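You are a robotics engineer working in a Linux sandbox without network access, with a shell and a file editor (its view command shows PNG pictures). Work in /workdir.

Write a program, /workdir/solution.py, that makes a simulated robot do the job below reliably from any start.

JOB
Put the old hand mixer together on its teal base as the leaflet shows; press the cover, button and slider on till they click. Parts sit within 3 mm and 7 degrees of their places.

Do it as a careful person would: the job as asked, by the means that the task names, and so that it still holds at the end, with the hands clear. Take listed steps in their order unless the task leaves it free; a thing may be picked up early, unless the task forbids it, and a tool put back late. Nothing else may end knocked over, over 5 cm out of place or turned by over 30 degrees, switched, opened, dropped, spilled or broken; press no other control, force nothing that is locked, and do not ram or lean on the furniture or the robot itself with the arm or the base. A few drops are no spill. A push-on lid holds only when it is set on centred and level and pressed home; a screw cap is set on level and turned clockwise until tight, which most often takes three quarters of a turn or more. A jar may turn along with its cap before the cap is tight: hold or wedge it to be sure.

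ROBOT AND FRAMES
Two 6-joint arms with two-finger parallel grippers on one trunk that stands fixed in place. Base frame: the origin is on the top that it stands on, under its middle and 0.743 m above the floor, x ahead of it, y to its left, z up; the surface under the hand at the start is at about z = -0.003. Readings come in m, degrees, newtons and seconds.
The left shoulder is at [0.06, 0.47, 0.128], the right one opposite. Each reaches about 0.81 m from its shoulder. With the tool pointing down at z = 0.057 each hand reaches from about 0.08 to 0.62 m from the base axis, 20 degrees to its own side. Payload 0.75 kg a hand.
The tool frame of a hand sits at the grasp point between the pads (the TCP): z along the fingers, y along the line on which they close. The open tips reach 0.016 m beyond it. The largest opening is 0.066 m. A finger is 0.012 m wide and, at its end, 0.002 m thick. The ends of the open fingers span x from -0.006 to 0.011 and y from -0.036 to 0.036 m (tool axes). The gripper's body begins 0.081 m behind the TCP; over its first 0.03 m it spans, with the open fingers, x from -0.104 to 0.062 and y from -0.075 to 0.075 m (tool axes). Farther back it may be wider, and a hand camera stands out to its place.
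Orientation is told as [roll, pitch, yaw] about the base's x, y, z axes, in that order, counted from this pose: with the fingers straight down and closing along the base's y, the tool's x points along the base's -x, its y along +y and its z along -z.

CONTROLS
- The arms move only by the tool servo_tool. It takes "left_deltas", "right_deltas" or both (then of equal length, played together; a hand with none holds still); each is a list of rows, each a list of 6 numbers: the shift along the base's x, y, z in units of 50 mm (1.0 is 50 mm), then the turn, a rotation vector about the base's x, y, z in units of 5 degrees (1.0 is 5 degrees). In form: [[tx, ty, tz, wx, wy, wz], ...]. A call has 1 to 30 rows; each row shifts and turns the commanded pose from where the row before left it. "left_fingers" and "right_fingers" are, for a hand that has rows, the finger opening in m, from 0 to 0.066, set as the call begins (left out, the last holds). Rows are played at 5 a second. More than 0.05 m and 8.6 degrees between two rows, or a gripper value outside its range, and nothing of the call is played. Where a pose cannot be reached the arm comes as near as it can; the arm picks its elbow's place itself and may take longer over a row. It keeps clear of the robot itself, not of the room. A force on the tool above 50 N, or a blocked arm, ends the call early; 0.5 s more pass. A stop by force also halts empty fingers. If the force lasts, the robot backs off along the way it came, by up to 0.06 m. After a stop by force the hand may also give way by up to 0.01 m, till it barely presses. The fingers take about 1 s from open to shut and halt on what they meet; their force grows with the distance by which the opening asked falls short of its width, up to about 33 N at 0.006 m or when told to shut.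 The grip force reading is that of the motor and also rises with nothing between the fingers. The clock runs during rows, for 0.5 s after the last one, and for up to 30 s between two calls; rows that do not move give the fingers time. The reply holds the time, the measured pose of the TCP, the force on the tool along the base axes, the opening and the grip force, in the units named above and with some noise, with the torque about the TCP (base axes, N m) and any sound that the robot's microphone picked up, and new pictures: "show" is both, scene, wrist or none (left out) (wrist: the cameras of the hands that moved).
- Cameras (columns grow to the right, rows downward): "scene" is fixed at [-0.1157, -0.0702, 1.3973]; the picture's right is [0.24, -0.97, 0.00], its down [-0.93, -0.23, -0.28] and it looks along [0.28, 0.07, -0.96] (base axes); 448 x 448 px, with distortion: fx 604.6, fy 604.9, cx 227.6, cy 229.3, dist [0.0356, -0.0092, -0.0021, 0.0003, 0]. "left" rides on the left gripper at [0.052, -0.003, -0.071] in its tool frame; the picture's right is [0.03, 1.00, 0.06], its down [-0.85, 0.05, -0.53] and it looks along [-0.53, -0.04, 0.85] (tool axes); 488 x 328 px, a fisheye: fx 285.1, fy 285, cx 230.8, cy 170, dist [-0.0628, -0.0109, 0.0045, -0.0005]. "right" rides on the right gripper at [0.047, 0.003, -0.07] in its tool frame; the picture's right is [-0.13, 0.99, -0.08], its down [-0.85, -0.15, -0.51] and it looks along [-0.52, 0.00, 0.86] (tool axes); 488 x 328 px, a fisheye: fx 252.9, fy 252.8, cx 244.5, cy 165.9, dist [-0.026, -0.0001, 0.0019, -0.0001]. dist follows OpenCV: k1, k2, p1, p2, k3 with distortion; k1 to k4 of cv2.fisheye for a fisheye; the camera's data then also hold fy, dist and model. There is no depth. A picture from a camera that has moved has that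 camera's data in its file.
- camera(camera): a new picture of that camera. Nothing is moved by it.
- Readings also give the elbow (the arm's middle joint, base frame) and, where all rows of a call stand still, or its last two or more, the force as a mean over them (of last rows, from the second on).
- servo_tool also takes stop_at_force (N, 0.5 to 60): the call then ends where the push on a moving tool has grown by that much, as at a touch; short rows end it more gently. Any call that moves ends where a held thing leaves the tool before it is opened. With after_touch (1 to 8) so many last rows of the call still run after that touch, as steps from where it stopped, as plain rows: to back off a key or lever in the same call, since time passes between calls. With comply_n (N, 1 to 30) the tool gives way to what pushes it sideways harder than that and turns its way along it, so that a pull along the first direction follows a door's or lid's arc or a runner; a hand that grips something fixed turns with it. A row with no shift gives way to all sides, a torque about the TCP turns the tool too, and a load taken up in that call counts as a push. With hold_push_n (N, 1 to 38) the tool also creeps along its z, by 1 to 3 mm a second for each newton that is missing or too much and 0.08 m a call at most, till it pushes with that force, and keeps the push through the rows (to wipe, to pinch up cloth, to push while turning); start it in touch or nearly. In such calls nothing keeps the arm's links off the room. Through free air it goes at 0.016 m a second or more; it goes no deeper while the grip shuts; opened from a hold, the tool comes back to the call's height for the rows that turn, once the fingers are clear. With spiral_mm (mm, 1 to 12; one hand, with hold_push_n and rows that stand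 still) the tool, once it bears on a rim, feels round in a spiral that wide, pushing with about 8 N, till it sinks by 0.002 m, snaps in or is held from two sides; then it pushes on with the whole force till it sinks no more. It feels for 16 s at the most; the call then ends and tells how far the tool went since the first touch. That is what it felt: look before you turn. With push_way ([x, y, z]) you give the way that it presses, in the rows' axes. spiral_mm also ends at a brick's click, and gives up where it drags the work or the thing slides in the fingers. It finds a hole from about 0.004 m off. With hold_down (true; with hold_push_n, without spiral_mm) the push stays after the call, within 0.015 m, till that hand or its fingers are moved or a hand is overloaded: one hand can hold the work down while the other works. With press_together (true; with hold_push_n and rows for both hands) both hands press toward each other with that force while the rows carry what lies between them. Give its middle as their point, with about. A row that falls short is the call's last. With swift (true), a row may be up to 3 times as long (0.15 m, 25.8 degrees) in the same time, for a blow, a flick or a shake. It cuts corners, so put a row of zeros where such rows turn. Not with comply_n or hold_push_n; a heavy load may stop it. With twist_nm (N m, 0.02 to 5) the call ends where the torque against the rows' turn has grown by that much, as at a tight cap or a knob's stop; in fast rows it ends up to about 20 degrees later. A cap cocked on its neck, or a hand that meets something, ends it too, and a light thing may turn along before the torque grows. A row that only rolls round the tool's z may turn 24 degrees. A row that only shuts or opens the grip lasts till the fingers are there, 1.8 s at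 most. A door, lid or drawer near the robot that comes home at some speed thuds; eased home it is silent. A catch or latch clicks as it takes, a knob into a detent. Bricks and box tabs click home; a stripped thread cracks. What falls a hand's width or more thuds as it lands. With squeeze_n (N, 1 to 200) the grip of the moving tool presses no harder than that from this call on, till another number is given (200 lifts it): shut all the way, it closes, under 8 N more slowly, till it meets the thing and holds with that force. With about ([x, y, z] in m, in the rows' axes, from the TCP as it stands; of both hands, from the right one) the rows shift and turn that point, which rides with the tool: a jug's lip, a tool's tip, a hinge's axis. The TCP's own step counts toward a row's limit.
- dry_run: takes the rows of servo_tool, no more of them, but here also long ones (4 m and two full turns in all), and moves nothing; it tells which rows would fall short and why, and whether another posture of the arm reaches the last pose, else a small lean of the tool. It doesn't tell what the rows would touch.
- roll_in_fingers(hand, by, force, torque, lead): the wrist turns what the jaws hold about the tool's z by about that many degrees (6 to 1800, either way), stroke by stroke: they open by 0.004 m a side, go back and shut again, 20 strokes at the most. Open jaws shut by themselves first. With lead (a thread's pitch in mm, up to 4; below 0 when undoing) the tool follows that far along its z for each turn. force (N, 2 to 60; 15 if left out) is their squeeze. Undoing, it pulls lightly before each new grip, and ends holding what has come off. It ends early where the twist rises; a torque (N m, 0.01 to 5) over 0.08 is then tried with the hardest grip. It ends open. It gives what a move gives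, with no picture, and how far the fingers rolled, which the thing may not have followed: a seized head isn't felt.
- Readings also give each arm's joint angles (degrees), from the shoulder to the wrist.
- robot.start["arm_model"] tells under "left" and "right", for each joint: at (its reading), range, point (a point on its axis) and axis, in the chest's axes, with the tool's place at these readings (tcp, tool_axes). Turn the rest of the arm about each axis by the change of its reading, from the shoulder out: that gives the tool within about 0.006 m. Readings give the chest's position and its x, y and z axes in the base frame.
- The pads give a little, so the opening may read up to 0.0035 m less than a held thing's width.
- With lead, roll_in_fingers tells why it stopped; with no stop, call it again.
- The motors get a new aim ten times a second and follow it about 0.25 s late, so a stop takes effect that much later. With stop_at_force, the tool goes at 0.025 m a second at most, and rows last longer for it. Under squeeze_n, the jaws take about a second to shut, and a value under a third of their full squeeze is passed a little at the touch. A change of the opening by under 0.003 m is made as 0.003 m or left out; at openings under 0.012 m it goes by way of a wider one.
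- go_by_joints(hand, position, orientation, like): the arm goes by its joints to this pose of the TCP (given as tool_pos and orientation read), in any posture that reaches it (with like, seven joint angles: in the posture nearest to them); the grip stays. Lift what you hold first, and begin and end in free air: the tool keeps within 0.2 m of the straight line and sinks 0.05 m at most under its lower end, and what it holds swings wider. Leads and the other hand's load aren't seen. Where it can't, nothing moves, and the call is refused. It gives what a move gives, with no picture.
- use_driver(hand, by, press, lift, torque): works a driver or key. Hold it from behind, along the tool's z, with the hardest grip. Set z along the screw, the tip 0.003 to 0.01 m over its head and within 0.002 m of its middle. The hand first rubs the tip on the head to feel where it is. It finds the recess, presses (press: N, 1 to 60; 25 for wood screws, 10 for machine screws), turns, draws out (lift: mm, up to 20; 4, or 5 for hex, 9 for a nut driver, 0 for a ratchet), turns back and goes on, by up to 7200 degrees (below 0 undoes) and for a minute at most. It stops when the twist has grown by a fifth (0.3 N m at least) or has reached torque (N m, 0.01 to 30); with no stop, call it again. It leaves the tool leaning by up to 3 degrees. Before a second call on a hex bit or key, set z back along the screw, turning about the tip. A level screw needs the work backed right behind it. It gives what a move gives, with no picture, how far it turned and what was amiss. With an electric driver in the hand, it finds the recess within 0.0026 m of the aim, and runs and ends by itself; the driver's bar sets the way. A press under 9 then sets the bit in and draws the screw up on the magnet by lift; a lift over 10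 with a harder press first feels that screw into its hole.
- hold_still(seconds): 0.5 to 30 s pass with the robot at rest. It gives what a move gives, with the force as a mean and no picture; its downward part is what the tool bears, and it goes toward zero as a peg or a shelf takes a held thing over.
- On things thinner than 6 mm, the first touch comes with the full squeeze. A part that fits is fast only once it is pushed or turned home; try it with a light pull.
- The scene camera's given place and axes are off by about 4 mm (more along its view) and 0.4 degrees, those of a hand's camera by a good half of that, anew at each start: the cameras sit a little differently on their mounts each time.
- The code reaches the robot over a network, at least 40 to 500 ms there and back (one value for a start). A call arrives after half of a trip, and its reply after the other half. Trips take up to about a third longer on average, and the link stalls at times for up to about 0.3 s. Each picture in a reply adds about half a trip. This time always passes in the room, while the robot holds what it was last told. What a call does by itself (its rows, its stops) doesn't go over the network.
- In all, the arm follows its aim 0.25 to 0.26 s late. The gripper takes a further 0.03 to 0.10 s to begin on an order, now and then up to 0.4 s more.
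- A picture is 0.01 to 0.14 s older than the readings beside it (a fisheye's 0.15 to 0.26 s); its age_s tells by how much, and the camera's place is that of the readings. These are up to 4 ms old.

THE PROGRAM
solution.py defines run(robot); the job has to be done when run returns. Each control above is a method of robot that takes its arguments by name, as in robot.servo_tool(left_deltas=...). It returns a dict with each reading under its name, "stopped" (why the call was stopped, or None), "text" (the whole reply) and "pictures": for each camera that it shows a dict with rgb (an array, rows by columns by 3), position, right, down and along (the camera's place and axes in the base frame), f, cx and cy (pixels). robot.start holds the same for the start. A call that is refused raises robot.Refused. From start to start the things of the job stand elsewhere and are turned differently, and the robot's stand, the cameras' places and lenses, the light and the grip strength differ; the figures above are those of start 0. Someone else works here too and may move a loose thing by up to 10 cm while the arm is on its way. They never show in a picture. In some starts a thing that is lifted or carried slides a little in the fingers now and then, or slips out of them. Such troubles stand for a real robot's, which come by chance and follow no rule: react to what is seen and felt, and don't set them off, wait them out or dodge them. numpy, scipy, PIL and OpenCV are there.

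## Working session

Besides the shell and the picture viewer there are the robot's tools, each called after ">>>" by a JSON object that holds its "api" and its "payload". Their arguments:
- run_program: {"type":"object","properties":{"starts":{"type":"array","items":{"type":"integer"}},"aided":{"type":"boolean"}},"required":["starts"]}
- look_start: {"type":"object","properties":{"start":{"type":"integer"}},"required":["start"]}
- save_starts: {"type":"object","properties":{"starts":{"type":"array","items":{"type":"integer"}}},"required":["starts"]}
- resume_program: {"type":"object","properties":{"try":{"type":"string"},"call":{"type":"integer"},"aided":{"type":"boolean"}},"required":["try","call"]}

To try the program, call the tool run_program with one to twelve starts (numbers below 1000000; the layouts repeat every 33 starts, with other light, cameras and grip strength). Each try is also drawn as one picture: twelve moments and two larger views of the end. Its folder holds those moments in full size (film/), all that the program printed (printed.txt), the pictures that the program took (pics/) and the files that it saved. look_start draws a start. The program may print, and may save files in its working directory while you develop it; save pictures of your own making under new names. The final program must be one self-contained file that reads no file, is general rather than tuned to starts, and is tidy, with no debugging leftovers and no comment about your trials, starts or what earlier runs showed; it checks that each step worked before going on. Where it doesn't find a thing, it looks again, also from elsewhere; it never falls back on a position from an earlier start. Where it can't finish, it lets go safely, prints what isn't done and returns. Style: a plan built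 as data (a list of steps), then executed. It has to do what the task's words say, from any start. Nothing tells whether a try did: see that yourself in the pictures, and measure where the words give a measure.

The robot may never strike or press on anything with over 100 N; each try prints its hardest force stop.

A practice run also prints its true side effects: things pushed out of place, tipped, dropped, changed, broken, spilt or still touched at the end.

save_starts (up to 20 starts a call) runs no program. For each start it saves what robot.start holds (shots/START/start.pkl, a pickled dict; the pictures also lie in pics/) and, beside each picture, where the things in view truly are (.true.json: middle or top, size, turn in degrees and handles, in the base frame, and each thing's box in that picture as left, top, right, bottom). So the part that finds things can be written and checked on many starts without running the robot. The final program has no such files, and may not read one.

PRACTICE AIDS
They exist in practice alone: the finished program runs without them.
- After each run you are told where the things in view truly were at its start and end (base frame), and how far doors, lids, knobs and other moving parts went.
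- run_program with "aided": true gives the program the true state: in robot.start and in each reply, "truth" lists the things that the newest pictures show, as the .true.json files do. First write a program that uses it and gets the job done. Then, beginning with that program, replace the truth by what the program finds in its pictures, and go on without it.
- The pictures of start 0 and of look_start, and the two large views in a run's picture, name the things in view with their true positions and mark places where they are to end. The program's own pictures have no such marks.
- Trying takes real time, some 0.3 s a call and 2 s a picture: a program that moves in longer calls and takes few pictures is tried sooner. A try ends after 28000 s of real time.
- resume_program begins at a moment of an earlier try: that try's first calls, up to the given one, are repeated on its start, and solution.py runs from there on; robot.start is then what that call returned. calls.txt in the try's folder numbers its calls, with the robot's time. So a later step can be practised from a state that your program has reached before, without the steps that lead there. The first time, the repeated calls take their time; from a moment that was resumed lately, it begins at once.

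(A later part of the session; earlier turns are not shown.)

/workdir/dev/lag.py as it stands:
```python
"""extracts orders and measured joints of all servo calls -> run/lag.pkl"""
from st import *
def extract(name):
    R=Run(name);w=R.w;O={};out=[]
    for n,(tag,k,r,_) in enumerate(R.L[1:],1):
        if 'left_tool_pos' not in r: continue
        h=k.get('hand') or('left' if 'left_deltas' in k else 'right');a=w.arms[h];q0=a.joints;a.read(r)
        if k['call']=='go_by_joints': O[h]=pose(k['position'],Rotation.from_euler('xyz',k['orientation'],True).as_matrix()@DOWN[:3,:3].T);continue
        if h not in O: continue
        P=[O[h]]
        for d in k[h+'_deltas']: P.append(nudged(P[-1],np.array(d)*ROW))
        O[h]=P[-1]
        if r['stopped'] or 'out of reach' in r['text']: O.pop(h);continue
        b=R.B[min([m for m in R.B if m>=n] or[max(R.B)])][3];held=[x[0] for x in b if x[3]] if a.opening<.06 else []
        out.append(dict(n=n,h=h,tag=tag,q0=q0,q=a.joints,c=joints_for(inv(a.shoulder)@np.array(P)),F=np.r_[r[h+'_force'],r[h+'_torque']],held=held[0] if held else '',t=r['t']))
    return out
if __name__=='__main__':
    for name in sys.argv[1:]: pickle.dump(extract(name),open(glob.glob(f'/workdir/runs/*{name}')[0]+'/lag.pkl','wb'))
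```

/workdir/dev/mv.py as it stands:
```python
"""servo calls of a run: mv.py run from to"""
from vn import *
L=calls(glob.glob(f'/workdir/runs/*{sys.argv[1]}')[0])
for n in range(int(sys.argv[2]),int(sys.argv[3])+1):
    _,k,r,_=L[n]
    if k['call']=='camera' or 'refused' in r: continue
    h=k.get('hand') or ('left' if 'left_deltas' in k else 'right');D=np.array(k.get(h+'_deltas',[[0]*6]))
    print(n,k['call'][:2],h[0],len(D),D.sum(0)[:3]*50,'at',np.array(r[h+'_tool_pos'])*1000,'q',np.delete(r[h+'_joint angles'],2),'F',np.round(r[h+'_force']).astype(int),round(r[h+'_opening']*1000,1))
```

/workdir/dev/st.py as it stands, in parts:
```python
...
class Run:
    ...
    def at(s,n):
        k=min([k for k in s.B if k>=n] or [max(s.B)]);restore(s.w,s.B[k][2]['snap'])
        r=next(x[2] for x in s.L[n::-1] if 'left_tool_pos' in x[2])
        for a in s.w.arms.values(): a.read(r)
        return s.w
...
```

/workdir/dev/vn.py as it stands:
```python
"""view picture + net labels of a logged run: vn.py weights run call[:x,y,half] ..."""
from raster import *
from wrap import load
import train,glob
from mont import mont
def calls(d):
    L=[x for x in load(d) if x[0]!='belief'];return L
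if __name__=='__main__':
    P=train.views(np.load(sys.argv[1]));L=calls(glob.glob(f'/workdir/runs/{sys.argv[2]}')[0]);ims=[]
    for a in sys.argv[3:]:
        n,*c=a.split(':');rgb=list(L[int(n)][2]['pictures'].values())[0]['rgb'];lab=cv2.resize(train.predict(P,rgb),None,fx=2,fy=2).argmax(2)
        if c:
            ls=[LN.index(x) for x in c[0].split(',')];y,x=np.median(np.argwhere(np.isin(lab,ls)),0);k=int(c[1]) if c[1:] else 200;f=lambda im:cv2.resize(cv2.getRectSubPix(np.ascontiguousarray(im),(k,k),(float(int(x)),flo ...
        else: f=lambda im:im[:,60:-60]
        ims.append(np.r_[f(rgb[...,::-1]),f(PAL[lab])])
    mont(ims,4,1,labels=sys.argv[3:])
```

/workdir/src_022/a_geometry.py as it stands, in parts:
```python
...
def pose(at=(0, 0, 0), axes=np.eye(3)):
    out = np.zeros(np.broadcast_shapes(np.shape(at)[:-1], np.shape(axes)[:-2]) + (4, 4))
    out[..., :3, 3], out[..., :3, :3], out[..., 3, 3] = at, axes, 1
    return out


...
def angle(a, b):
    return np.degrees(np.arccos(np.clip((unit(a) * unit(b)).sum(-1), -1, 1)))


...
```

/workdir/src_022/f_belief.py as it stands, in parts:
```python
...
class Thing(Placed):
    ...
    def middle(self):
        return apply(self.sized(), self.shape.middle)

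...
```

```bash
cd /workdir/dev; python3 mv.py 022_start255 122 126 | tr -s ' '; python3 mv.py 022_start255 225 229 | tr -s ' '; cat > /tmp/w.py <<'E'
import sys;sys.path.insert(0,'/workdir/dev')
from path import *
R=Run('022_start255');last=None
for n,x in enumerate(R.L[:300]):
    for t in x[2].get('truth',[]):
        if 'cover' in t['name'] and (t['centre'],t['yaw'])!=last: last=(t['centre'],t['yaw']);print(n,last,t['tilt'])
for n in(124,227):
    print(R.L[n][2]['t']-next(x[2]['t'] for x in R.L[n-1::-1] if 't' in x[2]),R.L[n][2]['text'].split('\n')[-1][:200])
    w=R.at(n-3);print(*[f'{p.kind[:4]}{(p.middle()/MM).round()}' for p in w.parts if p.middle()[1]<-.1],angle(w.cover.pose()[:3,2],UP))
E
python3 /tmp/w.py | head -20
```

```text
123 se r 30 [ 194.9 -234.6 -3.8] at [ 378.1 -311.4 84. ] q [ 43.4 18.5 102.3 -31.4 84.1 -60.9] F [ 3 -6 29] 66.0
124 se r 30 [-47.7 229.1 30.2] at [ 365.3 -307.4 81.4] q [ 41.9 18.7 100.7 -24.5 86.4 -52.3] F [ 3 3 -2] 65.8
125 go r 1 [0 0 0] at [ 365.2 -307.4 81.5] q [ 41.9 18.7 100.7 -24.5 86.4 -52.4] F [ 0 0 -1] 65.8
126 se r 2 [-2.3 -2. -6.9] at [ 364.3 -307.5 79.3] q [ 41.9 19.1 100.7 -24.4 86.4 -52.4] F [0 0 2] 65.8
225 se r 16 [ 102.4 327.1 -121.6] at [371. -56.9 85.7] q [33.1 42.4 74.4 62.5 85.8 48.5] F [2 1 3] 65.8
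227 se r 30 [-145.9 -254. -19.7] at [ 218.4 -162. 154.8] q [ 32. 13.3 115.1 62.8 92.9 47.4] F [-2 -2 2] 65.8
228 go r 1 [0 0 0] at [ 219.2 -161.9 154.6] q [ 31.9 13.3 115. 62.7 92.8 47.4] F [1 1 1] 65.8
229 se r 2 [-1.1 -0.7 -5.4] at [ 219.1 -161.9 154.5] q [ 31.9 13.3 115. 62.7 92.8 47.5] F [0 1 7] 65.8
0 ([0.431, -0.273, 0.035], 69.0) 121
123 ([0.394, -0.262, 0.041], 60.0) 108
124 ([0.416, -0.228, 0.035], 58.0) 120
225 ([0.413, -0.231, 0.035], 59.0) 121
227 ([0.356, -0.259, 0.044], 60.0) 93
228 ([0.357, -0.259, 0.044], 60.0) 94
230 ([0.375, -0.27, 0.035], 62.0) 121
264 ([0.339, -0.274, 0.035], 81.0) 121
266 ([0.306, -0.273, 0.036], 106.0) 121
270 ([0.306, -0.273, 0.036], 107.0) 121
298 ([0.286, -0.328, 0.035], 102.0) 121
1.3999999999999773 stopped in row 4 (right hand): the force on the tool passed its limit at 56 N (the readings are from after the stop); the commanded pose is now the measured one
cove[ 432. -272.   35.] brid[ 216. -178.   21.] butt[ 293. -449.   -2.] spri[ 349. -419.   -4.] 121.83586702750858
5.900000000000034 stopped in row 13 (right hand): the force on the tool passed its limit at 70 N (the readings are from after the stop); the commanded pose is now the measured one
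cove[ 471. -288.   55.] brid[ 216. -178.   22.] butt[ 292. -449.   -1.] spri[ 348. -419.   -3.] 0.10432272184796403
```

```bash
cd /workdir && wc -l src/*.py && tail -3 /tmp/lab.txt && ps aux | grep -c python && ls runs | tail -15
```

```text
   100 src/a_geometry.py
    92 src/b_shapes.py
    84 src/c_view.py
   132 src/d_parts.py
    46 src/e_net.py
   243 src/f_belief.py
   106 src/g_world.py
   117 src/h_space.py
   178 src/i_motion.py
   285 src/j_choice.py
   288 src/k_sight.py
   218 src/l_skills.py
   215 src/m_plan.py
    54 src/z_weights.py
  2158 total
022_start256 195 support [23.9 65.2 88.1] surprise [1.5 2.3 3.1] unsure 0 / 946 [-1.3  0.1 -0.1  3.7  2.4 -0.5
022_start260 192 support [19.5 65.8 85.8] surprise [1.4 2.2 2.9] unsure 0 / 981 [ 0.2 -0.1 -0.3 -0.5 -1.8 -2.5
022_start263 205 support [17.  64.5 86.2] surprise [1.4 2.2 3. ] unsure 0 / 1002 [ 0.6  0.3  0.1 -2.1  1.9  3.
2
021_start201
021_start207
021_start222
021_start225
021_start227
022_start233
022_start236
022_start238
022_start240
022_start249
022_start253
022_start255
022_start256
022_start260
022_start263
```

```bash
cd /workdir && cat src/h_space.py
```

```text
from g_world import *

# ---------------------------------------------------------------- free space

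ROOMY = 0.03


def hand_cloud(arm, opening):
    """Points on a hand in its tool frame, and the room that each must keep; the fingertips may go closest."""
    points = [apply(arm.camera.value, CAMERA.cloud(8 * MM)), LINKS[-1].cloud(14 * MM)]
    for side, finger in FINGERS.items():
        fine, coarse = finger.cloud(3 * MM), finger.cloud(7 * MM)
        points.append(np.r_[fine[fine[:, 2] > 0], coarse[coarse[:, 2] <= 0]] + (0, side * opening / 2, 0))
    points = np.concatenate(points)
    return points, 1.2 * MM + 0.055 * (TIP[2, 3] - points[:, 2])


def arm_clouds(arm, joints=None):
    """Points on an arm's fingers, and points on its hand's body and its links."""
    points = hand_cloud(arm, arm.opening)[0]
    fingers, points = points[:, 2] > -0.06, apply(arm.pose(joints), points)
    links = [apply(frame, shape.cloud(14 * MM)) for shape, frame in arm.bodies(joints)[4:-1]]
    return points[fingers], np.concatenate([points[~fingers], *links])


class Space:
    """All that an arm has to keep clear of."""
    margin = 0.012

    def __init__(self, world, arm, opening=None, without=(), other=True, sweep=()):
        """other: whether the other arm counts; sweep: further postures of it that are to stay free."""
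        self.world, self.arm = world, arm
        self.hand, self.room = hand_cloud(arm, arm.opening if opening is None else opening)
        held, mate = world.held_by(arm), world.mate(arm)
        if held and held not in without:
            points = apply(held.sized(held.value), held.shape.cloud(held.shape.radius / 8))
            self.hand, self.room = np.r_[self.hand, points], np.r_[self.room, np.full(len(points), 2 * MM)]
        clouds = [apply(part.sized(), part.shape.cloud(2.5 * MM)) for part in world.parts
                  if part.clearest and part not in (held, *without) and (other or part.carrier is not mate)]
        clouds += [apply(frame, shape.cloud(14 * MM)) for shape, frame in
                   [(MAST, np.eye(4)), (LINKS[0], arm.stand.value), (LINKS[0], mate.stand.value), *world.scenery()]]
        swept = [arm_clouds(mate, joints) for joints in (mate.joints, *sweep) if other]
        self.tree = cKDTree(np.concatenate(clouds + [fingers for fingers, _ in swept]), balanced_tree=False)
        self.limbs = cKDTree(np.concatenate([limbs for _, limbs in swept]), balanced_tree=False) if other else None

    def distances(self, points, far=ROOMY):
        distances = np.minimum(self.world.above_ground(points) + MM, self.tree.query(points, eps=0.15, distance_upper_bound=far + 0.01)[0])
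        if self.limbs is None:
            return distances
        return np.minimum(distances, self.limbs.query(points, eps=0.15, distance_upper_bound=far + 0.025)[0] - 0.016)

    def hand_gap(self, tools, far=ROOMY):
        return np.minimum((self.distances(apply(tools, self.hand), far) - self.room).min(-1), far)

    def gap(self, joints, far=ROOMY):
        """The room that is left round the arm in these postures, up to `far`."""
        links = self.arm.links(joints)
        points = np.concatenate([apply(links[number], LINKS[number].cloud(25 * MM)) for number in (3, 4, 5)], -2)
        turret = apply(inv(self.arm.stand.value) @ links[-1], self.hand[::4])
        turret[..., 2] = np.maximum(turret[..., 2] - 0.04, 0)
        return np.min([self.hand_gap(links[-1], far), self.distances(points, far + 0.01).min(-1) - 0.016,
                       length(turret).min(-1) - 0.105], axis=0)

    def passable(self, start, end, gaps, margin):
        """Whether the joints can go straight from start to end; near a tight end less room is asked for."""
        travel = abs(end - start) @ [0.009, 0.009, 0.007, 0.004, 0.004, 0.002] / 1.5
        shares = np.linspace(0, 1, int(travel / (margin + 0.002)) + 3)[1:-1]
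        needed = np.minimum(gaps[0] + 0.1 * travel * shares, gaps[1] + 0.1 * travel * (1 - shares))
        needed = np.minimum(np.minimum(needed, 0.7 * needed) - 1.5 * MM, margin)
        return all((self.gap(start + shares[first::4, None] * (end - start), margin + MM) > needed[first::4]).all()
                   for first in (2, 0, 1, 3) if first < len(shares))

    def way_out(self, joints, dice):
        """Postures that lead from this one up and into the open."""
        way = []
        for stride in (0.02, 0.035, 0.05, 0.06):
            steps = stride * unit(np.r_[[UP], dice.normal(UP / 2, 1, (11, 3))])
            options = self.arm.solve(pose(steps) @ self.arm.pose(joints))
            merit = self.gap(options) + 0.1 * steps[:, 2] + 0.003 * np.minimum(self.arm.leeway(options), 2)
            joints = options[merit.argmax()]
            way.append(joints)
        return way

    def route(self, goal):
        """Postures that lead from where the arm is to the goal, or None."""
        arm, dice = self.arm, np.random.default_rng(1)
        nodes = ends = np.array([arm.joints, goal])
        gaps, verdicts = self.gap(ends), {}
        if self.passable(*ends, gaps, self.margin):
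            return ends
        fresh = self.way_out(ends[0], dice) + self.way_out(ends[1], dice)
        for margin, spread in ((self.margin, 0.5), (0.8 * self.margin, 1), (0.6 * self.margin, 1), (0.35 * self.margin, 1.5)):
            blends = np.r_[np.zeros((6, 6)), np.ones((6, 6)), dice.choice([0, 0.5, 1], (8, 6))]
            fresh = np.array([*fresh, *(ends[0] + blends * (ends[1] - ends[0]) + spread * dice.normal(
                [10 * arm.side, -22, 5, 0, 0, 0], [15, 10, 15, 10, 10, 10], blends.shape))])
            fresh = fresh[arm.leeway(fresh) > 0]
            room = self.gap(fresh, 0.02)
            nodes, gaps = np.r_[nodes, fresh[room > margin / 2]], np.r_[gaps, room[room > margin / 2]]
            costs = length((nodes[:, None] - nodes) * [1, 1, 0.8, 0.4, 0.4, 0.25]) + 3 + 8000 * np.maximum(0.018 - gaps, 0)
            fresh, verdicts = [], {edge: good for edge, good in verdicts.items() if good}
            while True:
                for edge, good in verdicts.items():
                    costs[edge] *= good
                before = dijkstra(costs, indices=0, return_predecessors=True)[1]
                if before[1] < 0:
                    break
                way = [1]
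                while way[0]:
                    way.insert(0, before[way[0]])
                for edge in zip(way, way[1:]):
                    if edge not in verdicts:
                        verdicts[edge] = self.passable(*nodes[list(edge)], gaps[list(edge)], margin)
                    if not verdicts[edge]:
                        break
                else:
                    return nodes[way]
        return None
```

```bash
cd /workdir && cat src/i_motion.py
```

```text
from h_space import *

# ---------------------------------------------------------------- moving the arms

ROW = np.array([0.05] * 3 + [5.0] * 3)
DOWN = ry(180)
GIVE = np.array([0.47, 0.47, 0.47, 0.5, 0.5, 5.5])


class Trouble(Exception):
    """A step did not go as it should."""


class NoWay(Trouble):
    """An arm can't get to where it should."""


def sag(joints):
    """By how much (degrees) the soft joints give under the arm's own weight."""
    links = chain(joints * [0, 1, 1, 1, 1, 1])
    elbow, wrist, tool = (links[number][..., 0, 3] for number in (3, 5, 6))
    forearm = 1.8 * (wrist - elbow) + 0.5 * (tool - wrist)
    return np.stack([0 * elbow, forearm + 3.3 * elbow, forearm, *[0 * elbow] * 3], -1)


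def point_twists(links, point):
    """How a point that rides with the tool moves, and how the tool turns, with each joint."""
    return adjoint(pose(-apply(links[-1], point))) @ joint_twists(links)


def winding(joints):
    """By how much each soft joint must be wound up for the fingertips to push straight down with a newton."""
    return -GIVE * np.degrees(point_twists(chain(joints), TIP[:3, 3])[2])


class Leads:
    """What friction and other causes take from each joint of an arm, as learnt from where it comes to rest."""

    def __init__(self):
        self.belief = Belief(18)
        self.friction = Unknown(self.belief, np.array([0.33, 0.55, 0.42, 0.22, 0.13, 0.31]), [0.06, 0.1, 0.08, 0.06, 0.04, 0.05])
        self.lasting = Unknown(self.belief, np.zeros(6), [0.1, 0.15, 0.15, 0.15, 0.15, 0.3])
        self.passing = Unknown(self.belief, np.zeros(6), [0.15, 0.25, 0.3, 0.3, 0.3, 0.3])

    def of(self, senses):
        return self.lasting.value + self.passing.value + senses * self.friction.value

    def learn(self, joints, senses, misses):
        noise = np.linalg.solve(point_twists(chain(joints), np.zeros(3)), np.diag(doubt(0.42, 0.1)))
        weights = inv(np.linalg.cholesky(noise @ noise.T + np.diag(np.where(abs(senses) > 0.9, 0.085, 1.0)) ** 2))
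        rows, misses = weights @ np.c_[np.diag(senses), np.eye(6), np.eye(6)], weights @ misses
        trust = min(1, 3 / (self.belief.surprise(rows, misses) + 1e-9)) ** 2
        self.belief.correct(trust * rows, trust * misses)
        for offsets in (self.lasting, self.passing):
            offsets.value = np.clip(offsets.value, *np.outer([-2.5, 2.5], offsets.doubts))


class Driver:
    """Plays paths on the robot. It leads each joint by what sag, load and friction will take from it."""

    def __init__(self, robot, world):
        self.robot, self.world = robot, world
        self.orders = {hand: arm.nominal(arm.joints - sag(arm.joints)) for hand, arm in world.arms.items()}
        self.leads = {hand: Leads() for hand in HANDS}
        self.synced = set()
        self.reply, self.clicks = robot.start, 0

    def call(self, name, **arguments):
        self.reply = getattr(self.robot, name)(**arguments)
        self.world.read(self.reply)
        self.clicks += any("heard" in line and ("snap" in line or "click" in line) for line in self.reply["text"].splitlines())
        return self.reply

    def sync(self, arm):
        """Gives the arm an absolute order, from which the following rows count."""
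        joints = arm.joints - sag(arm.joints)
        order = arm.nominal(joints)
        with contextlib.suppress(self.robot.Refused):
            self.call("go_by_joints", hand=arm.hand, position=order[:3, 3].tolist(),
                      orientation=Rotation.from_matrix((order @ DOWN)[:3, :3]).as_euler("xyz", degrees=True).tolist(),
                      like=np.insert(joints * arm.signs, 2, 0).tolist())
            self.orders[arm.hand] = order
            self.synced.add(arm.hand)

    def play(self, arm, orders, fingers=None, **options):
        """Sends tool poses as rows; tells whether all of them were played."""
        if arm.hand not in self.synced:
            self.sync(arm)
        if fingers is not None:
            options[f"{arm.hand}_fingers"] = float(np.clip(fingers, 0, OPEN))
        for first in range(0, len(orders), 30):
            poses = np.r_[[self.orders[arm.hand]], orders[first:first + 30]]
            reply = self.call("servo_tool", **{f"{arm.hand}_deltas": (step_between(poses[:-1], poses[1:]) / ROW).tolist()}, **options)
            self.orders[arm.hand] = poses[-1]
            if reply["stopped"] or "out of reach" in reply["text"]:
                self.orders[arm.hand] = arm.nominal(arm.joints)
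                self.synced.discard(arm.hand)
                return False
        return True

    def follow(self, arm, postures, speed=1.0, free=True, rest=0, **options):
        """Goes through the postures, easing in and out. free: whether nothing is touched on the way."""
        way = np.r_[[arm.joints], postures]
        dense = np.concatenate([np.linspace(a, b, 8, endpoint=False) for a, b in zip(way, way[1:])] + [way[-1:]])
        tools = arm.nominal(dense)
        steps = step_between(tools[:-1], tools[1:])
        effort = np.r_[0, np.cumsum(np.maximum(length(steps[:, :3]) / 0.04, length(steps[:, 3:]) / 6.5))] / speed
        count = int(effort[-1] + 2.5)
        pace = np.cumsum(np.minimum(np.minimum(np.arange(count) + 1.2, 0.8 * np.arange(count)[::-1] + 0.5), 2))
        path = np.transpose([np.interp(pace / pace[-1] * effort[-1], effort, joint) for joint in dense.T])
        senses = np.array(list(itertools.accumulate(np.diff(np.r_[way[:1], path], axis=0) / 0.04,
                                                    lambda sense, step: np.clip(sense + step, -1, 1), initial=np.zeros(6))))[1:]
        leads, held = self.leads[arm.hand], self.world.held_by(arm)
        leads.passing.fade(np.exp(-length(way[-1] - way[0]) / 100))
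        load = held.weight * np.linspace(winding(way[0]), winding(way[-1]), count) if held else 0
        orders = arm.nominal(path - sag(path) - load + leads.of(senses))
        done = self.play(arm, np.r_[orders, orders[-1:].repeat(rest, 0)], **options)
        if done and free:
            leads.learn(arm.joints, senses[-1], path[-1] - arm.joints)
        return done

    def relax(self, arm):
        """Takes the strain out of an arm whose hand is held where it is."""
        self.play(arm, arm.nominal(arm.joints - sag(arm.joints) + self.leads[arm.hand].of(0))[None])

    def travel(self, arm, goal, fingers=None):
        """Takes the arm to a posture by a free way, and opens or shuts the fingers as far as there is room for it."""
        space = Space(self.world, arm, max(arm.opening, fingers or 0))
        early, late = space.gap(np.array([arm.joints, goal])) > 4 * MM
        narrowing = fingers is None or fingers < arm.opening + 3 * MM
        at_once = narrowing or early and late
        way = (space if at_once else Space(self.world, arm)).route(goal) if arm.leeway(goal) > -1 else None
        if way is None:
            raise NoWay(f"the {arm.hand} arm has no free way")
        if not self.follow(arm, way[1:], 0.7 if self.world.held_by(arm) else 1.0, rest=1, fingers=fingers if at_once else None):
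            raise Trouble(f"the {arm.hand} arm was held up on its way")
        if late and not at_once:
            self.grip(arm, fingers)

    def withdraw(self, arm):
        """Draws a hand out of a tight place: an empty one along its fingers, a loaded one upward."""
        if Space(self.world, arm).gap(arm.joints) < 6 * MM:
            self.glide(arm, shift(z=0.04) @ arm.pose() if self.world.held_by(arm) else arm.pose() @ shift(z=-0.04), 0.2, free=False)

    def glide(self, arm, tool, speed=0.3, **options):
        """Takes the tool to a pose in a straight line."""
        start = arm.pose()
        step = step_between(start, tool)
        return self.follow(arm, arm.solve(np.array([nudged(start, step * share) for share in np.linspace(0.2, 1, 5)])), speed, **options)

    def settle(self, arm, tool, point=TIP[:3, 3], within=(0.9, 0.9, 1.1)):
        """Brings a point of the tool to rest within about so many mm of where that pose has it; gives the distance left."""
        for count in range(9):
            miss = apply(arm.pose(), point) - apply(tool, point)
            if length(miss / within) < MM * (1 + count / 12) or not self.glide(arm, tool):
                break
        return length(apply(arm.pose(), point) - apply(tool, point))

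    def sink(self, arm, tool):
        """Goes down slowly toward a pose; gives by how much the hand is held up."""
        self.glide(arm, tool, 0.07, free=False)
        return (arm.pose() - tool)[2, 3]

    def grip(self, arm, opening):
        self.play(arm, self.orders[arm.hand][None].repeat(2, 0), opening)

    def press(self, arm, most):
        """Pushes straight down on what the hand rests on, harder and harder up to `most` newtons, until it clicks.
        The soft joints are wound up each by its own share, so that the fingers don't push sideways."""
        tip, clicks, force = apply(arm.pose(), TIP[:3, 3]), self.clicks, 0.0
        slack, wound = arm.joints - sag(arm.joints) + self.leads[arm.hand].of(0), winding(arm.joints)
        while force < most and self.clicks == clicks and length((apply(arm.pose(), TIP[:3, 3]) - tip) * (1, 1, 0.5)) < 5 * MM:
            forces = np.linspace(force, min(force + 6, most), 4)[1:]
            if not self.play(arm, arm.nominal(slack + np.outer(forces, wound))):
                return self.clicks > clicks
            force = forces[-1]
        self.play(arm, arm.nominal(slack + np.outer(np.linspace(force, 0, int(force / 5) + 3)[1:], wound)))
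        return self.clicks > clicks
```

```bash
cd /workdir && (nohup python3 dev/train.py data/w6.npy 9000 0.003 data/w5.npy 0.75 > /tmp/train6.txt 2>&1 &) ; cat src/j_choice.py
```

```text
from i_motion import *

# ---------------------------------------------------------------- choosing grasps and points of view

SPARE = 12 * MM
HAND_CORNERS = np.array([(58, 0, -72), (-100, -21, -98), (-100, 21, -98), *itertools.product((-24, 28), (-75, 75), (-81,))]) * MM
FINGER_EDGES = np.array([(TIP[0, 3] + across * (5 * MM + 0.27 * back), side, TIP[2, 3] - back)
                         for across in (-1, 1) for side in (-1, 1) for back in (0, 0.007, 0.015, 0.025)])
UNCHECKED = 0.6
# A grasp: the tool's poses in the thing's frame, one for each turn that leaves the thing alike; spare: how much wider than
# the thing the fingers are opened.
Grasp = namedtuple("Grasp", "frames width hold spare", defaults=(SPARE,))
# A leg of a thing's way: the tool's poses at its two ends, and whether the other hand takes over there.
Leg = namedtuple("Leg", "arm grasp start end hands_over")


def cheapest(floors, extra, slack=0.15, most=150):
    """The index and the sum at which floors[index] + extra(index) is about least; extra is slow and never negative."""
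    best, least = None, np.inf
    for count, index in enumerate(np.argsort(floors, kind="stable")):
        if floors[index] + slack >= least or count > (most if best is not None else 6 * most):
            break
        cost = floors[index] + extra(index)
        if cost < least:
            best, least = index, cost
    return best, least


def strain(arm, joints):
    """The cost of postures near the arm's limits."""
    leeway = arm.leeway(joints)
    return np.where(leeway > 1, 1.5 * np.exp(-np.maximum(leeway, 0) / 7), np.inf)


def crowding(gap):
    return np.where(gap > 0, 2.5 * np.exp(-np.maximum(gap, 0) / (2.5 * MM)), np.inf)


def spread_for(width, spare):
    return min(width + spare, OPEN)


def grasps_of(world, thing):
    """The ways to hold a thing in which only the pads touch it."""
    tree, grasps = cKDTree(thing.shape.cloud(1.5 * MM) * thing.size()), []
    for hold in thing.holds:
        width = hold.width * MM * thing.size()
        points = hand_cloud(world.arms["left"], spread_for(width, 5 * MM))[0]
        points = np.r_[points, points[points[:, 2] > 0] - 0.015 * UP]
        for way, pitch in itertools.product(hold.bearings, range(-180, 180, 10)):
            frame = (pose(np.multiply(hold.at, MM * thing.size())) @ rz(way - 90) @ DOWN @ ry(pitch)
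                     @ shift(z=hold.depth * MM) @ inv(TIP))
            if tree.query(apply(frame, points), distance_upper_bound=MM)[0].min() > 0.9 * MM:
                grasps.append(Grasp(thing.likenesses(thing.turns) @ frame, width, hold))
    return grasps


def free_spots(world, thing, count, dice):
    """Points on the board with room for a thing round them."""
    spots = apply(world.board.sized(), dice.uniform(-1, 1, (20 * count, 3)) * (0.3, 0.14 - thing.shape.radius * 0.7, 0))
    room = Space(world, world.arms["left"], without=[thing], other=False).tree.query(spots)[0] - thing.shape.radius
    merit = np.minimum(room, 0.06) - 0.3 * abs(spots[:, 0] - 0.27) + dice.uniform(0, 0.04, len(spots))
    best = np.argsort(-merit)[:count]
    return spots[best[room[best] > -0.2 * thing.shape.radius]]


def standing_on(spot, thing, frame):
    points = apply(thing.sized(frame), thing.shape.points)
    return pose(spot - [*(points.min(0) + points.max(0))[:2] / 2, points[:, 2].min()]) @ frame


def room_round(world, thing, frames):
    tree = Space(world, world.arms["left"], without=[thing], other=False).tree
    points = apply(thing.sized(np.reshape(frames, (-1, 4, 4))), thing.shape.cloud(thing.shape.radius / 5))
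    return tree.query(points, eps=0.2, distance_upper_bound=0.05)[0].min(1)


def resting_places(world, thing, count, dice):
    """Poses in which a thing could be put down on the board."""
    frames = [standing_on(spot, thing, rz(dice.uniform(0, 360)) @ pose(axes=swing(np.array(thing.rests[dice.integers(thing.steady)]), UP)))
              for spot in free_spots(world, thing, count, dice)]
    return [frame for frame, room in zip(frames, room_round(world, thing, frames)) if room > 0.012]


def setting_down(world, arm, thing, dice):
    """A pose of the tool in which it can leave what it holds on the board."""
    tools = np.array([standing_on(spot, thing, rz(dice.uniform(0, 360)) @ ry(dice.uniform(-60, 60)) @ DOWN @ thing.value)
                      for spot in free_spots(world, thing, 60, dice).repeat(12, 0)]).reshape(-1, 4, 4) @ inv(thing.value)
    ups = (tools @ thing.value)[:, None, 2:3, :3] @ rz(thing.turns)[:, :3, :3] @ np.transpose(thing.rests[:thing.steady])
    floors = strain(arm, arm.solve(tools)) + 8 * np.arccos(np.minimum(ups.max((1, 2, 3)), 1))
    space = Space(world, arm, spread_for(arm.opening, 7 * MM), [thing])
    best = cheapest(floors, lambda number: np.minimum(crowding(min(
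        space.gap(arm.solve(tools[number])), room_round(world, thing, tools[number] @ thing.value)[0] - 8 * MM)), 50))[0]
    if best is None:
        raise Trouble(f"there is no room to put the {thing.kind} down")
    return tools[best]


def awkwardness(world, frame):
    """How bad a pose of the base is for the work: not firm on the board, far from either arm, or close under the trunk."""
    spots = apply(frame, [(-0.06, 0, 0), (0.022, 0, 0)])
    corners = apply(world.base.sized(frame), oblong(84, 34, 0) * MM)
    firm = all(abs(corner[2] - world.ground_under(corner)) < 3 * MM for corner in corners)
    reaches = [length((spots - arm.shoulder[:3, 3])[:, :2]).max() - 0.53 for arm in world.arms.values()]
    return 30 * (not firm) + (np.maximum([*reaches, 0.21 - spots[:, 0].min()], 0) ** 2).sum() / 0.025 ** 2


def work_places(world, dice):
    """Good poses for the base, with their prices, the best first."""
    frames = shift(*dice.uniform((0.19, -0.08), (0.34, 0.08), (500, 2)).T, world.board.value[2, 3]) @ rz(dice.uniform(0, 360, 500))
    prices = np.array([max(awkwardness(world, shift(x) @ frame) for x in (0, -0.012)) for frame in frames])
    room = room_round(world, world.base, frames)
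    prices += np.where(room > 0.008, 5 * np.exp(-room / 0.02), np.inf)
    return [(frames[number], prices[number]) for number in np.argsort(prices)[:25] if prices[number] < 30]


def pressing(world, thing, point, dice):
    """The arm and the tool's pose with which to press on a point of a thing."""
    options = list(itertools.product(world.arms.values(), pose(point) @ pose(axes=Rotation.from_rotvec(
        dice.normal(0, 0.12, (300, 3))).as_matrix()) @ rz(dice.uniform(0, 360, 300)) @ DOWN @ inv(TIP)))
    spaces = {arm: Space(world, arm, 0, [thing], other=False) for arm in world.arms.values()}
    floors = np.array([strain(arm, arm.solve(np.array([tool, shift(z=0.03) @ tool]))).max() + (angle(tool[:3, 2], -UP) / 10) ** 2
                       + 5 * length(point - arm.shoulder[:3, 3]) + 3 * (thing is world.cover) * (tool[:3, 0] @ thing.pose()[:3, 0]) ** 2
                       for arm, tool in options])
    best = cheapest(floors, lambda number: crowding(spaces[options[number][0]].gap(options[number][0].solve(options[number][1]))))[0]
    if best is None:
        raise Trouble(f"no hand gets at the {thing.kind}")
    return options[best]


class Itinerary:
    """Finds how to get a thing from where it is to one of its goals: in one grasp if that can be done, else with
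    stops on the board or a change of hands. Places and grasps are the nodes of a graph; its edges are first priced
    roughly, and checked against the surroundings only when the best way runs along them."""

    def __init__(self, world, thing, grasps, goals, stops, dice):
        """goals: poses with their prices; stops: poses in which it may be put down between."""
        self.world, self.thing, self.grasps, self.dice = world, thing, grasps, dice
        self.arms = list(world.arms.values())
        self.places = np.array([thing.pose(), *(frame for frame, _ in goals), *stops])
        self.prices = np.array([np.inf, *(price for _, price in goals), *[np.inf] * len(stops)])
        self.frames = np.array([grasp.frames for grasp in grasps])
        self.guesses = np.array([self.guess_crowding(place @ self.frames) for place in self.places])
        self.costs = np.array([[self.rough_cost(arm, place @ self.frames, guess) for arm in self.arms]
                               for place, guess in zip(self.places, self.guesses)])
        self.costs += np.array([[1 + grasp.hold.cost / 2] for grasp in grasps])
        self.costs[1:1 + len(goals), :, [not grasp.hold.fits for grasp in grasps]] = np.inf
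        self.costs[1:, :, :, len(thing.turns):] = np.inf
        self.costs[1 + len(goals):] += 1
        for tool in thing.tried:
            turns = length(rotation_vector((self.places[0] @ self.frames @ inv(tool)).reshape(-1, 4, 4)))
            self.costs[0] += 1.5 * np.exp(-(turns / 30) ** 2).reshape(len(grasps), -1)
        self.swaps = np.array([self.rough_swaps(grasp) for grasp in grasps]) + 3 * UNCHECKED
        self.spaces, self.checked, self.meetings = {}, set(), {}

    def space(self, arm, width, spare):
        if (arm, width, spare) not in self.spaces:
            self.spaces[arm, width, spare] = Space(self.world, arm, spread_for(width, spare), [self.thing], other=False)
        return self.spaces[arm, width, spare]

    def guess_crowding(self, tools):
        """What the lack of room is likely to cost in each grasp, going by the ground alone."""
        guesses, likely = np.full(tools.shape[:2], np.inf), angle(tools[..., :3, 2], -UP) < 95
        likely[likely] = self.world.above_ground(apply(tools[likely], HAND_CORNERS)).min(-1) > 6 * MM
        edges = np.array([FINGER_EDGES[::2] * (1, grasp.width / 2 + 4 * MM, 1) for grasp in self.grasps])[likely.nonzero()[0]]
        guesses[likely] = UNCHECKED + crowding(self.world.above_ground(apply(tools[likely], edges)).min(-1))
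        return guesses

    @staticmethod
    def rough_cost(arm, tools, guesses):
        costs, likely = guesses.copy(), np.isfinite(guesses)
        joints, lean = arm.solve(tools[likely]), angle(tools[likely][:, :3, 2], -UP)
        costs[likely] += (lean / 45) ** 2 + strain(arm, joints) + 2 * np.exp(-np.maximum(joints[:, 2] - LOWEST[2], 0) / 20)
        return costs

    def rough_swaps(self, grasp):
        """What it costs at least to go from one grasp to each other one with the other hand."""
        others = inv(grasp.frames[0]) @ self.frames
        apart = angle(others[..., :3, 2], UP)
        edges = np.array([FINGER_EDGES * (1, other.width / 2, 1) for other in self.grasps])
        x, y, z = np.moveaxis(edges[:, None] @ others[..., :3, :3].swapaxes(-1, -2) + (others[..., None, :3, 3] - TIP[:3, 3]), -1, 0)
        beyond = abs(y) - grasp.width / 2
        gap = np.max([z, abs(x) - 5 * MM + 0.27 * z, -beyond, beyond - 2 * MM + 0.45 * z], axis=0).min(-1)
        return np.where((apart > 75) & (gap > 2 * MM), 2.5 + ((apart - 120) / 50) ** 2 + crowding(gap - 2 * MM) / 2, np.inf)

    def check_access(self, place, hand, number, turn):
        """Prices the coming, opening and lifting of one grasp at one place."""
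        arm, grasp, tool = self.arms[hand], self.grasps[number], self.places[place] @ self.frames[number, turn]
        joints = arm.solve(np.array([tool, tool @ shift(z=-0.012), tool @ shift(z=-0.04), shift(z=0.04) @ tool]))
        space, strains = self.space(arm, grasp.width, 6 * MM if place else grasp.spare), strain(arm, joints)
        gap = space.gap(joints[0], 0.01) if np.isfinite(strains.max()) else 0
        self.costs[place, hand, number, turn] += strains.max() - strains[0] - self.guesses[place, number, turn] + crowding(
            gap if gap <= 0 else min(gap, space.gap(joints[1:], 0.01).min()))
        self.checked.add((place, hand, number, turn))

    def check_swap(self, left, right):
        """Prices the change of hands between two grasps, and finds a pose in the air for it."""
        grasps, costs = (self.grasps[left], self.grasps[right]), self.swaps[left, right]
        (points, _), (others, room) = (hand_cloud(arm, grasp.width) for arm, grasp in zip(self.arms, grasps))
        tree = cKDTree(apply(grasps[0].frames[0], points), balanced_tree=False)
        turns = np.argsort(costs)[:3]
        gaps = tree.query(apply(grasps[1].frames[turns], others), distance_upper_bound=0.02)[0] - 1.6 * room
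        costs[turns] += crowding(gaps.min(-1)) / 2 - 3 * UNCHECKED
        turn = turns[costs[turns].argmin()]
        cost, self.meetings[left, right] = costs[turn], (None, None)
        costs[:] = np.inf
        if np.isfinite(cost):
            frames = pose(self.dice.uniform((0.2, -0.13, 0.07), (0.42, 0.13, 0.2), (1500, 3)),
                          Rotation.random(1500, random_state=self.dice).as_matrix()) @ pose(-grasps[0].frames[0, :3, 3])
            tools = frames @ grasps[0].frames[0], frames @ grasps[1].frames[turn]
            joints = [arm.solve(np.stack([tool, tool @ shift(z=-0.05)], 1)) for arm, tool in zip(self.arms, tools)]
            over_base = np.exp(-(length((tools[0][:, :3, 3] - self.world.base.middle())[:, :2]) / 0.09) ** 2)
            floors = sum(strain(*each).max(1) for each in zip(self.arms, joints)) / 2 + 4 * tools[0][:, 2, 3] + over_base
            spaces = [self.space(arm, grasp.width, SPARE) for arm, grasp in zip(self.arms, grasps)]
            load = self.thing.shape.cloud(self.thing.shape.radius / 8)
            best, extra = cheapest(floors, lambda number: 0 if spaces[0].distances(apply(frames[number], load)).min() > 0.02 and all(
                space.gap(each[number], 0.013).min() > 0.012 for space, each in zip(spaces, joints)) else np.inf, most=4)
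            if best is not None:
                costs[turn], self.meetings[left, right] = cost + extra / 3, (tools[0][best], tools[1][best])

    def legs(self, limit=np.inf, checks=500):
        """The legs of the best way, or None."""
        places, grasps = len(self.places), len(self.grasps)
        graph = np.zeros((places + 2 * grasps,) * 2)
        for _ in range(checks):
            graph[:places, places:] = self.costs.min(-1).reshape(places, -1)
            graph[places:-grasps, -grasps:] = self.swaps.min(-1)
            costs, before = dijkstra(csr_matrix(np.where(graph < np.inf, graph, 0)), False, 0, True)
            way = [(costs[:places] + self.prices).argmin()]
            self.cost = costs[way[0]] + self.prices[way[0]]
            if not self.cost < limit:
                return None
            while way[0]:
                way.insert(0, before[way[0]])
            legs = []
            for start, node, end in zip(way, way[1:], way[2:]):
                if node >= places:
                    hand, number = divmod(node - places, grasps)
                    legs.append(Leg(self.arms[hand], self.grasps[number], self.tool_at(start, hand, number),
                                    self.tool_at(end, hand, number), end >= places))
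            if all(leg.start is not None and leg.end is not None for leg in legs):
                return legs
        return None

    def tool_at(self, node, hand, number):
        """The tool's pose where a grasp meets a node of the graph; None if that edge had yet to be checked."""
        if node < len(self.places):
            turn = self.costs[node, hand, number].argmin()
            if (node, hand, number, turn) in self.checked:
                return self.places[node] @ self.frames[number, turn]
            return self.check_access(node, hand, number, turn)
        pair = (number, (node - len(self.places)) % len(self.grasps))[::1 - 2 * hand]
        return self.meetings[pair][hand] if pair in self.meetings else self.check_swap(*pair)


def viewpoint(world, arm, targets, watched, distances, lens_height, avoid, sweep, dice):
    """A free posture from which the arm's camera sees the target points well, or None.
    watched: how deep they may lie inside what is seen; avoid: directions from which they have been seen already;
    sweep: postures that the other arm is going to take."""
    count, middle = 2500, targets.mean(0)
    far, rise = dice.uniform(*distances, count), dice.uniform(10, 85, count)
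    aside = dice.uniform([-14, -4], [14, 20], (count, 2))
    cameras = (pose(middle) @ rz(dice.uniform(0, 360, count)) @ ry(90 + rise) @ shift(z=-far)
               @ rz(dice.uniform(0, 360, count)) @ ry(aside[:, 0]) @ rx(-aside[:, 1]))
    joints = arm.solve(cameras @ inv(arm.camera.value))
    floors = (strain(arm, joints) + far / 0.04 + ((rise - lens_height) / 30) ** 2
              + length((joints - arm.joints) * [1, 1, 1, 0.5, 0.5, 0.3]) / 200)
    for direction in avoid:
        floors += 3 * np.exp(-(angle(cameras[:, :3, 3] - middle, direction) / 35) ** 2)
    space = Space(world, arm, OPEN, sweep=sweep)
    rough = apply(cameras @ inv(arm.camera.value), space.hand[::40])
    floors[(rough[..., 2].min(1) < world.table() + 0.02)] = np.inf

    def extra(number):
        gap = space.gap(joints[number]) if space.distances(rough[number], 0.005).min() > 0.012 else 0
        if gap < space.margin:
            return np.inf
        eye = inv(cameras[number])
        spots = apply(eye, targets)
        depth, _, label, _ = cast(world.bodies(eye, postures={arm: (joints[number], OPEN)}), unit(spots))
        hidden = (depth < length(spots) - watched * (label != ROBOT)) | ~arm.lens.shows(spots, 12)
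        return 8 * hidden.mean() + 60 * (ROOMY - gap)

    best = cheapest(floors, extra, slack=0.8, most=120)[0]
    return None if best is None else joints[best]
```

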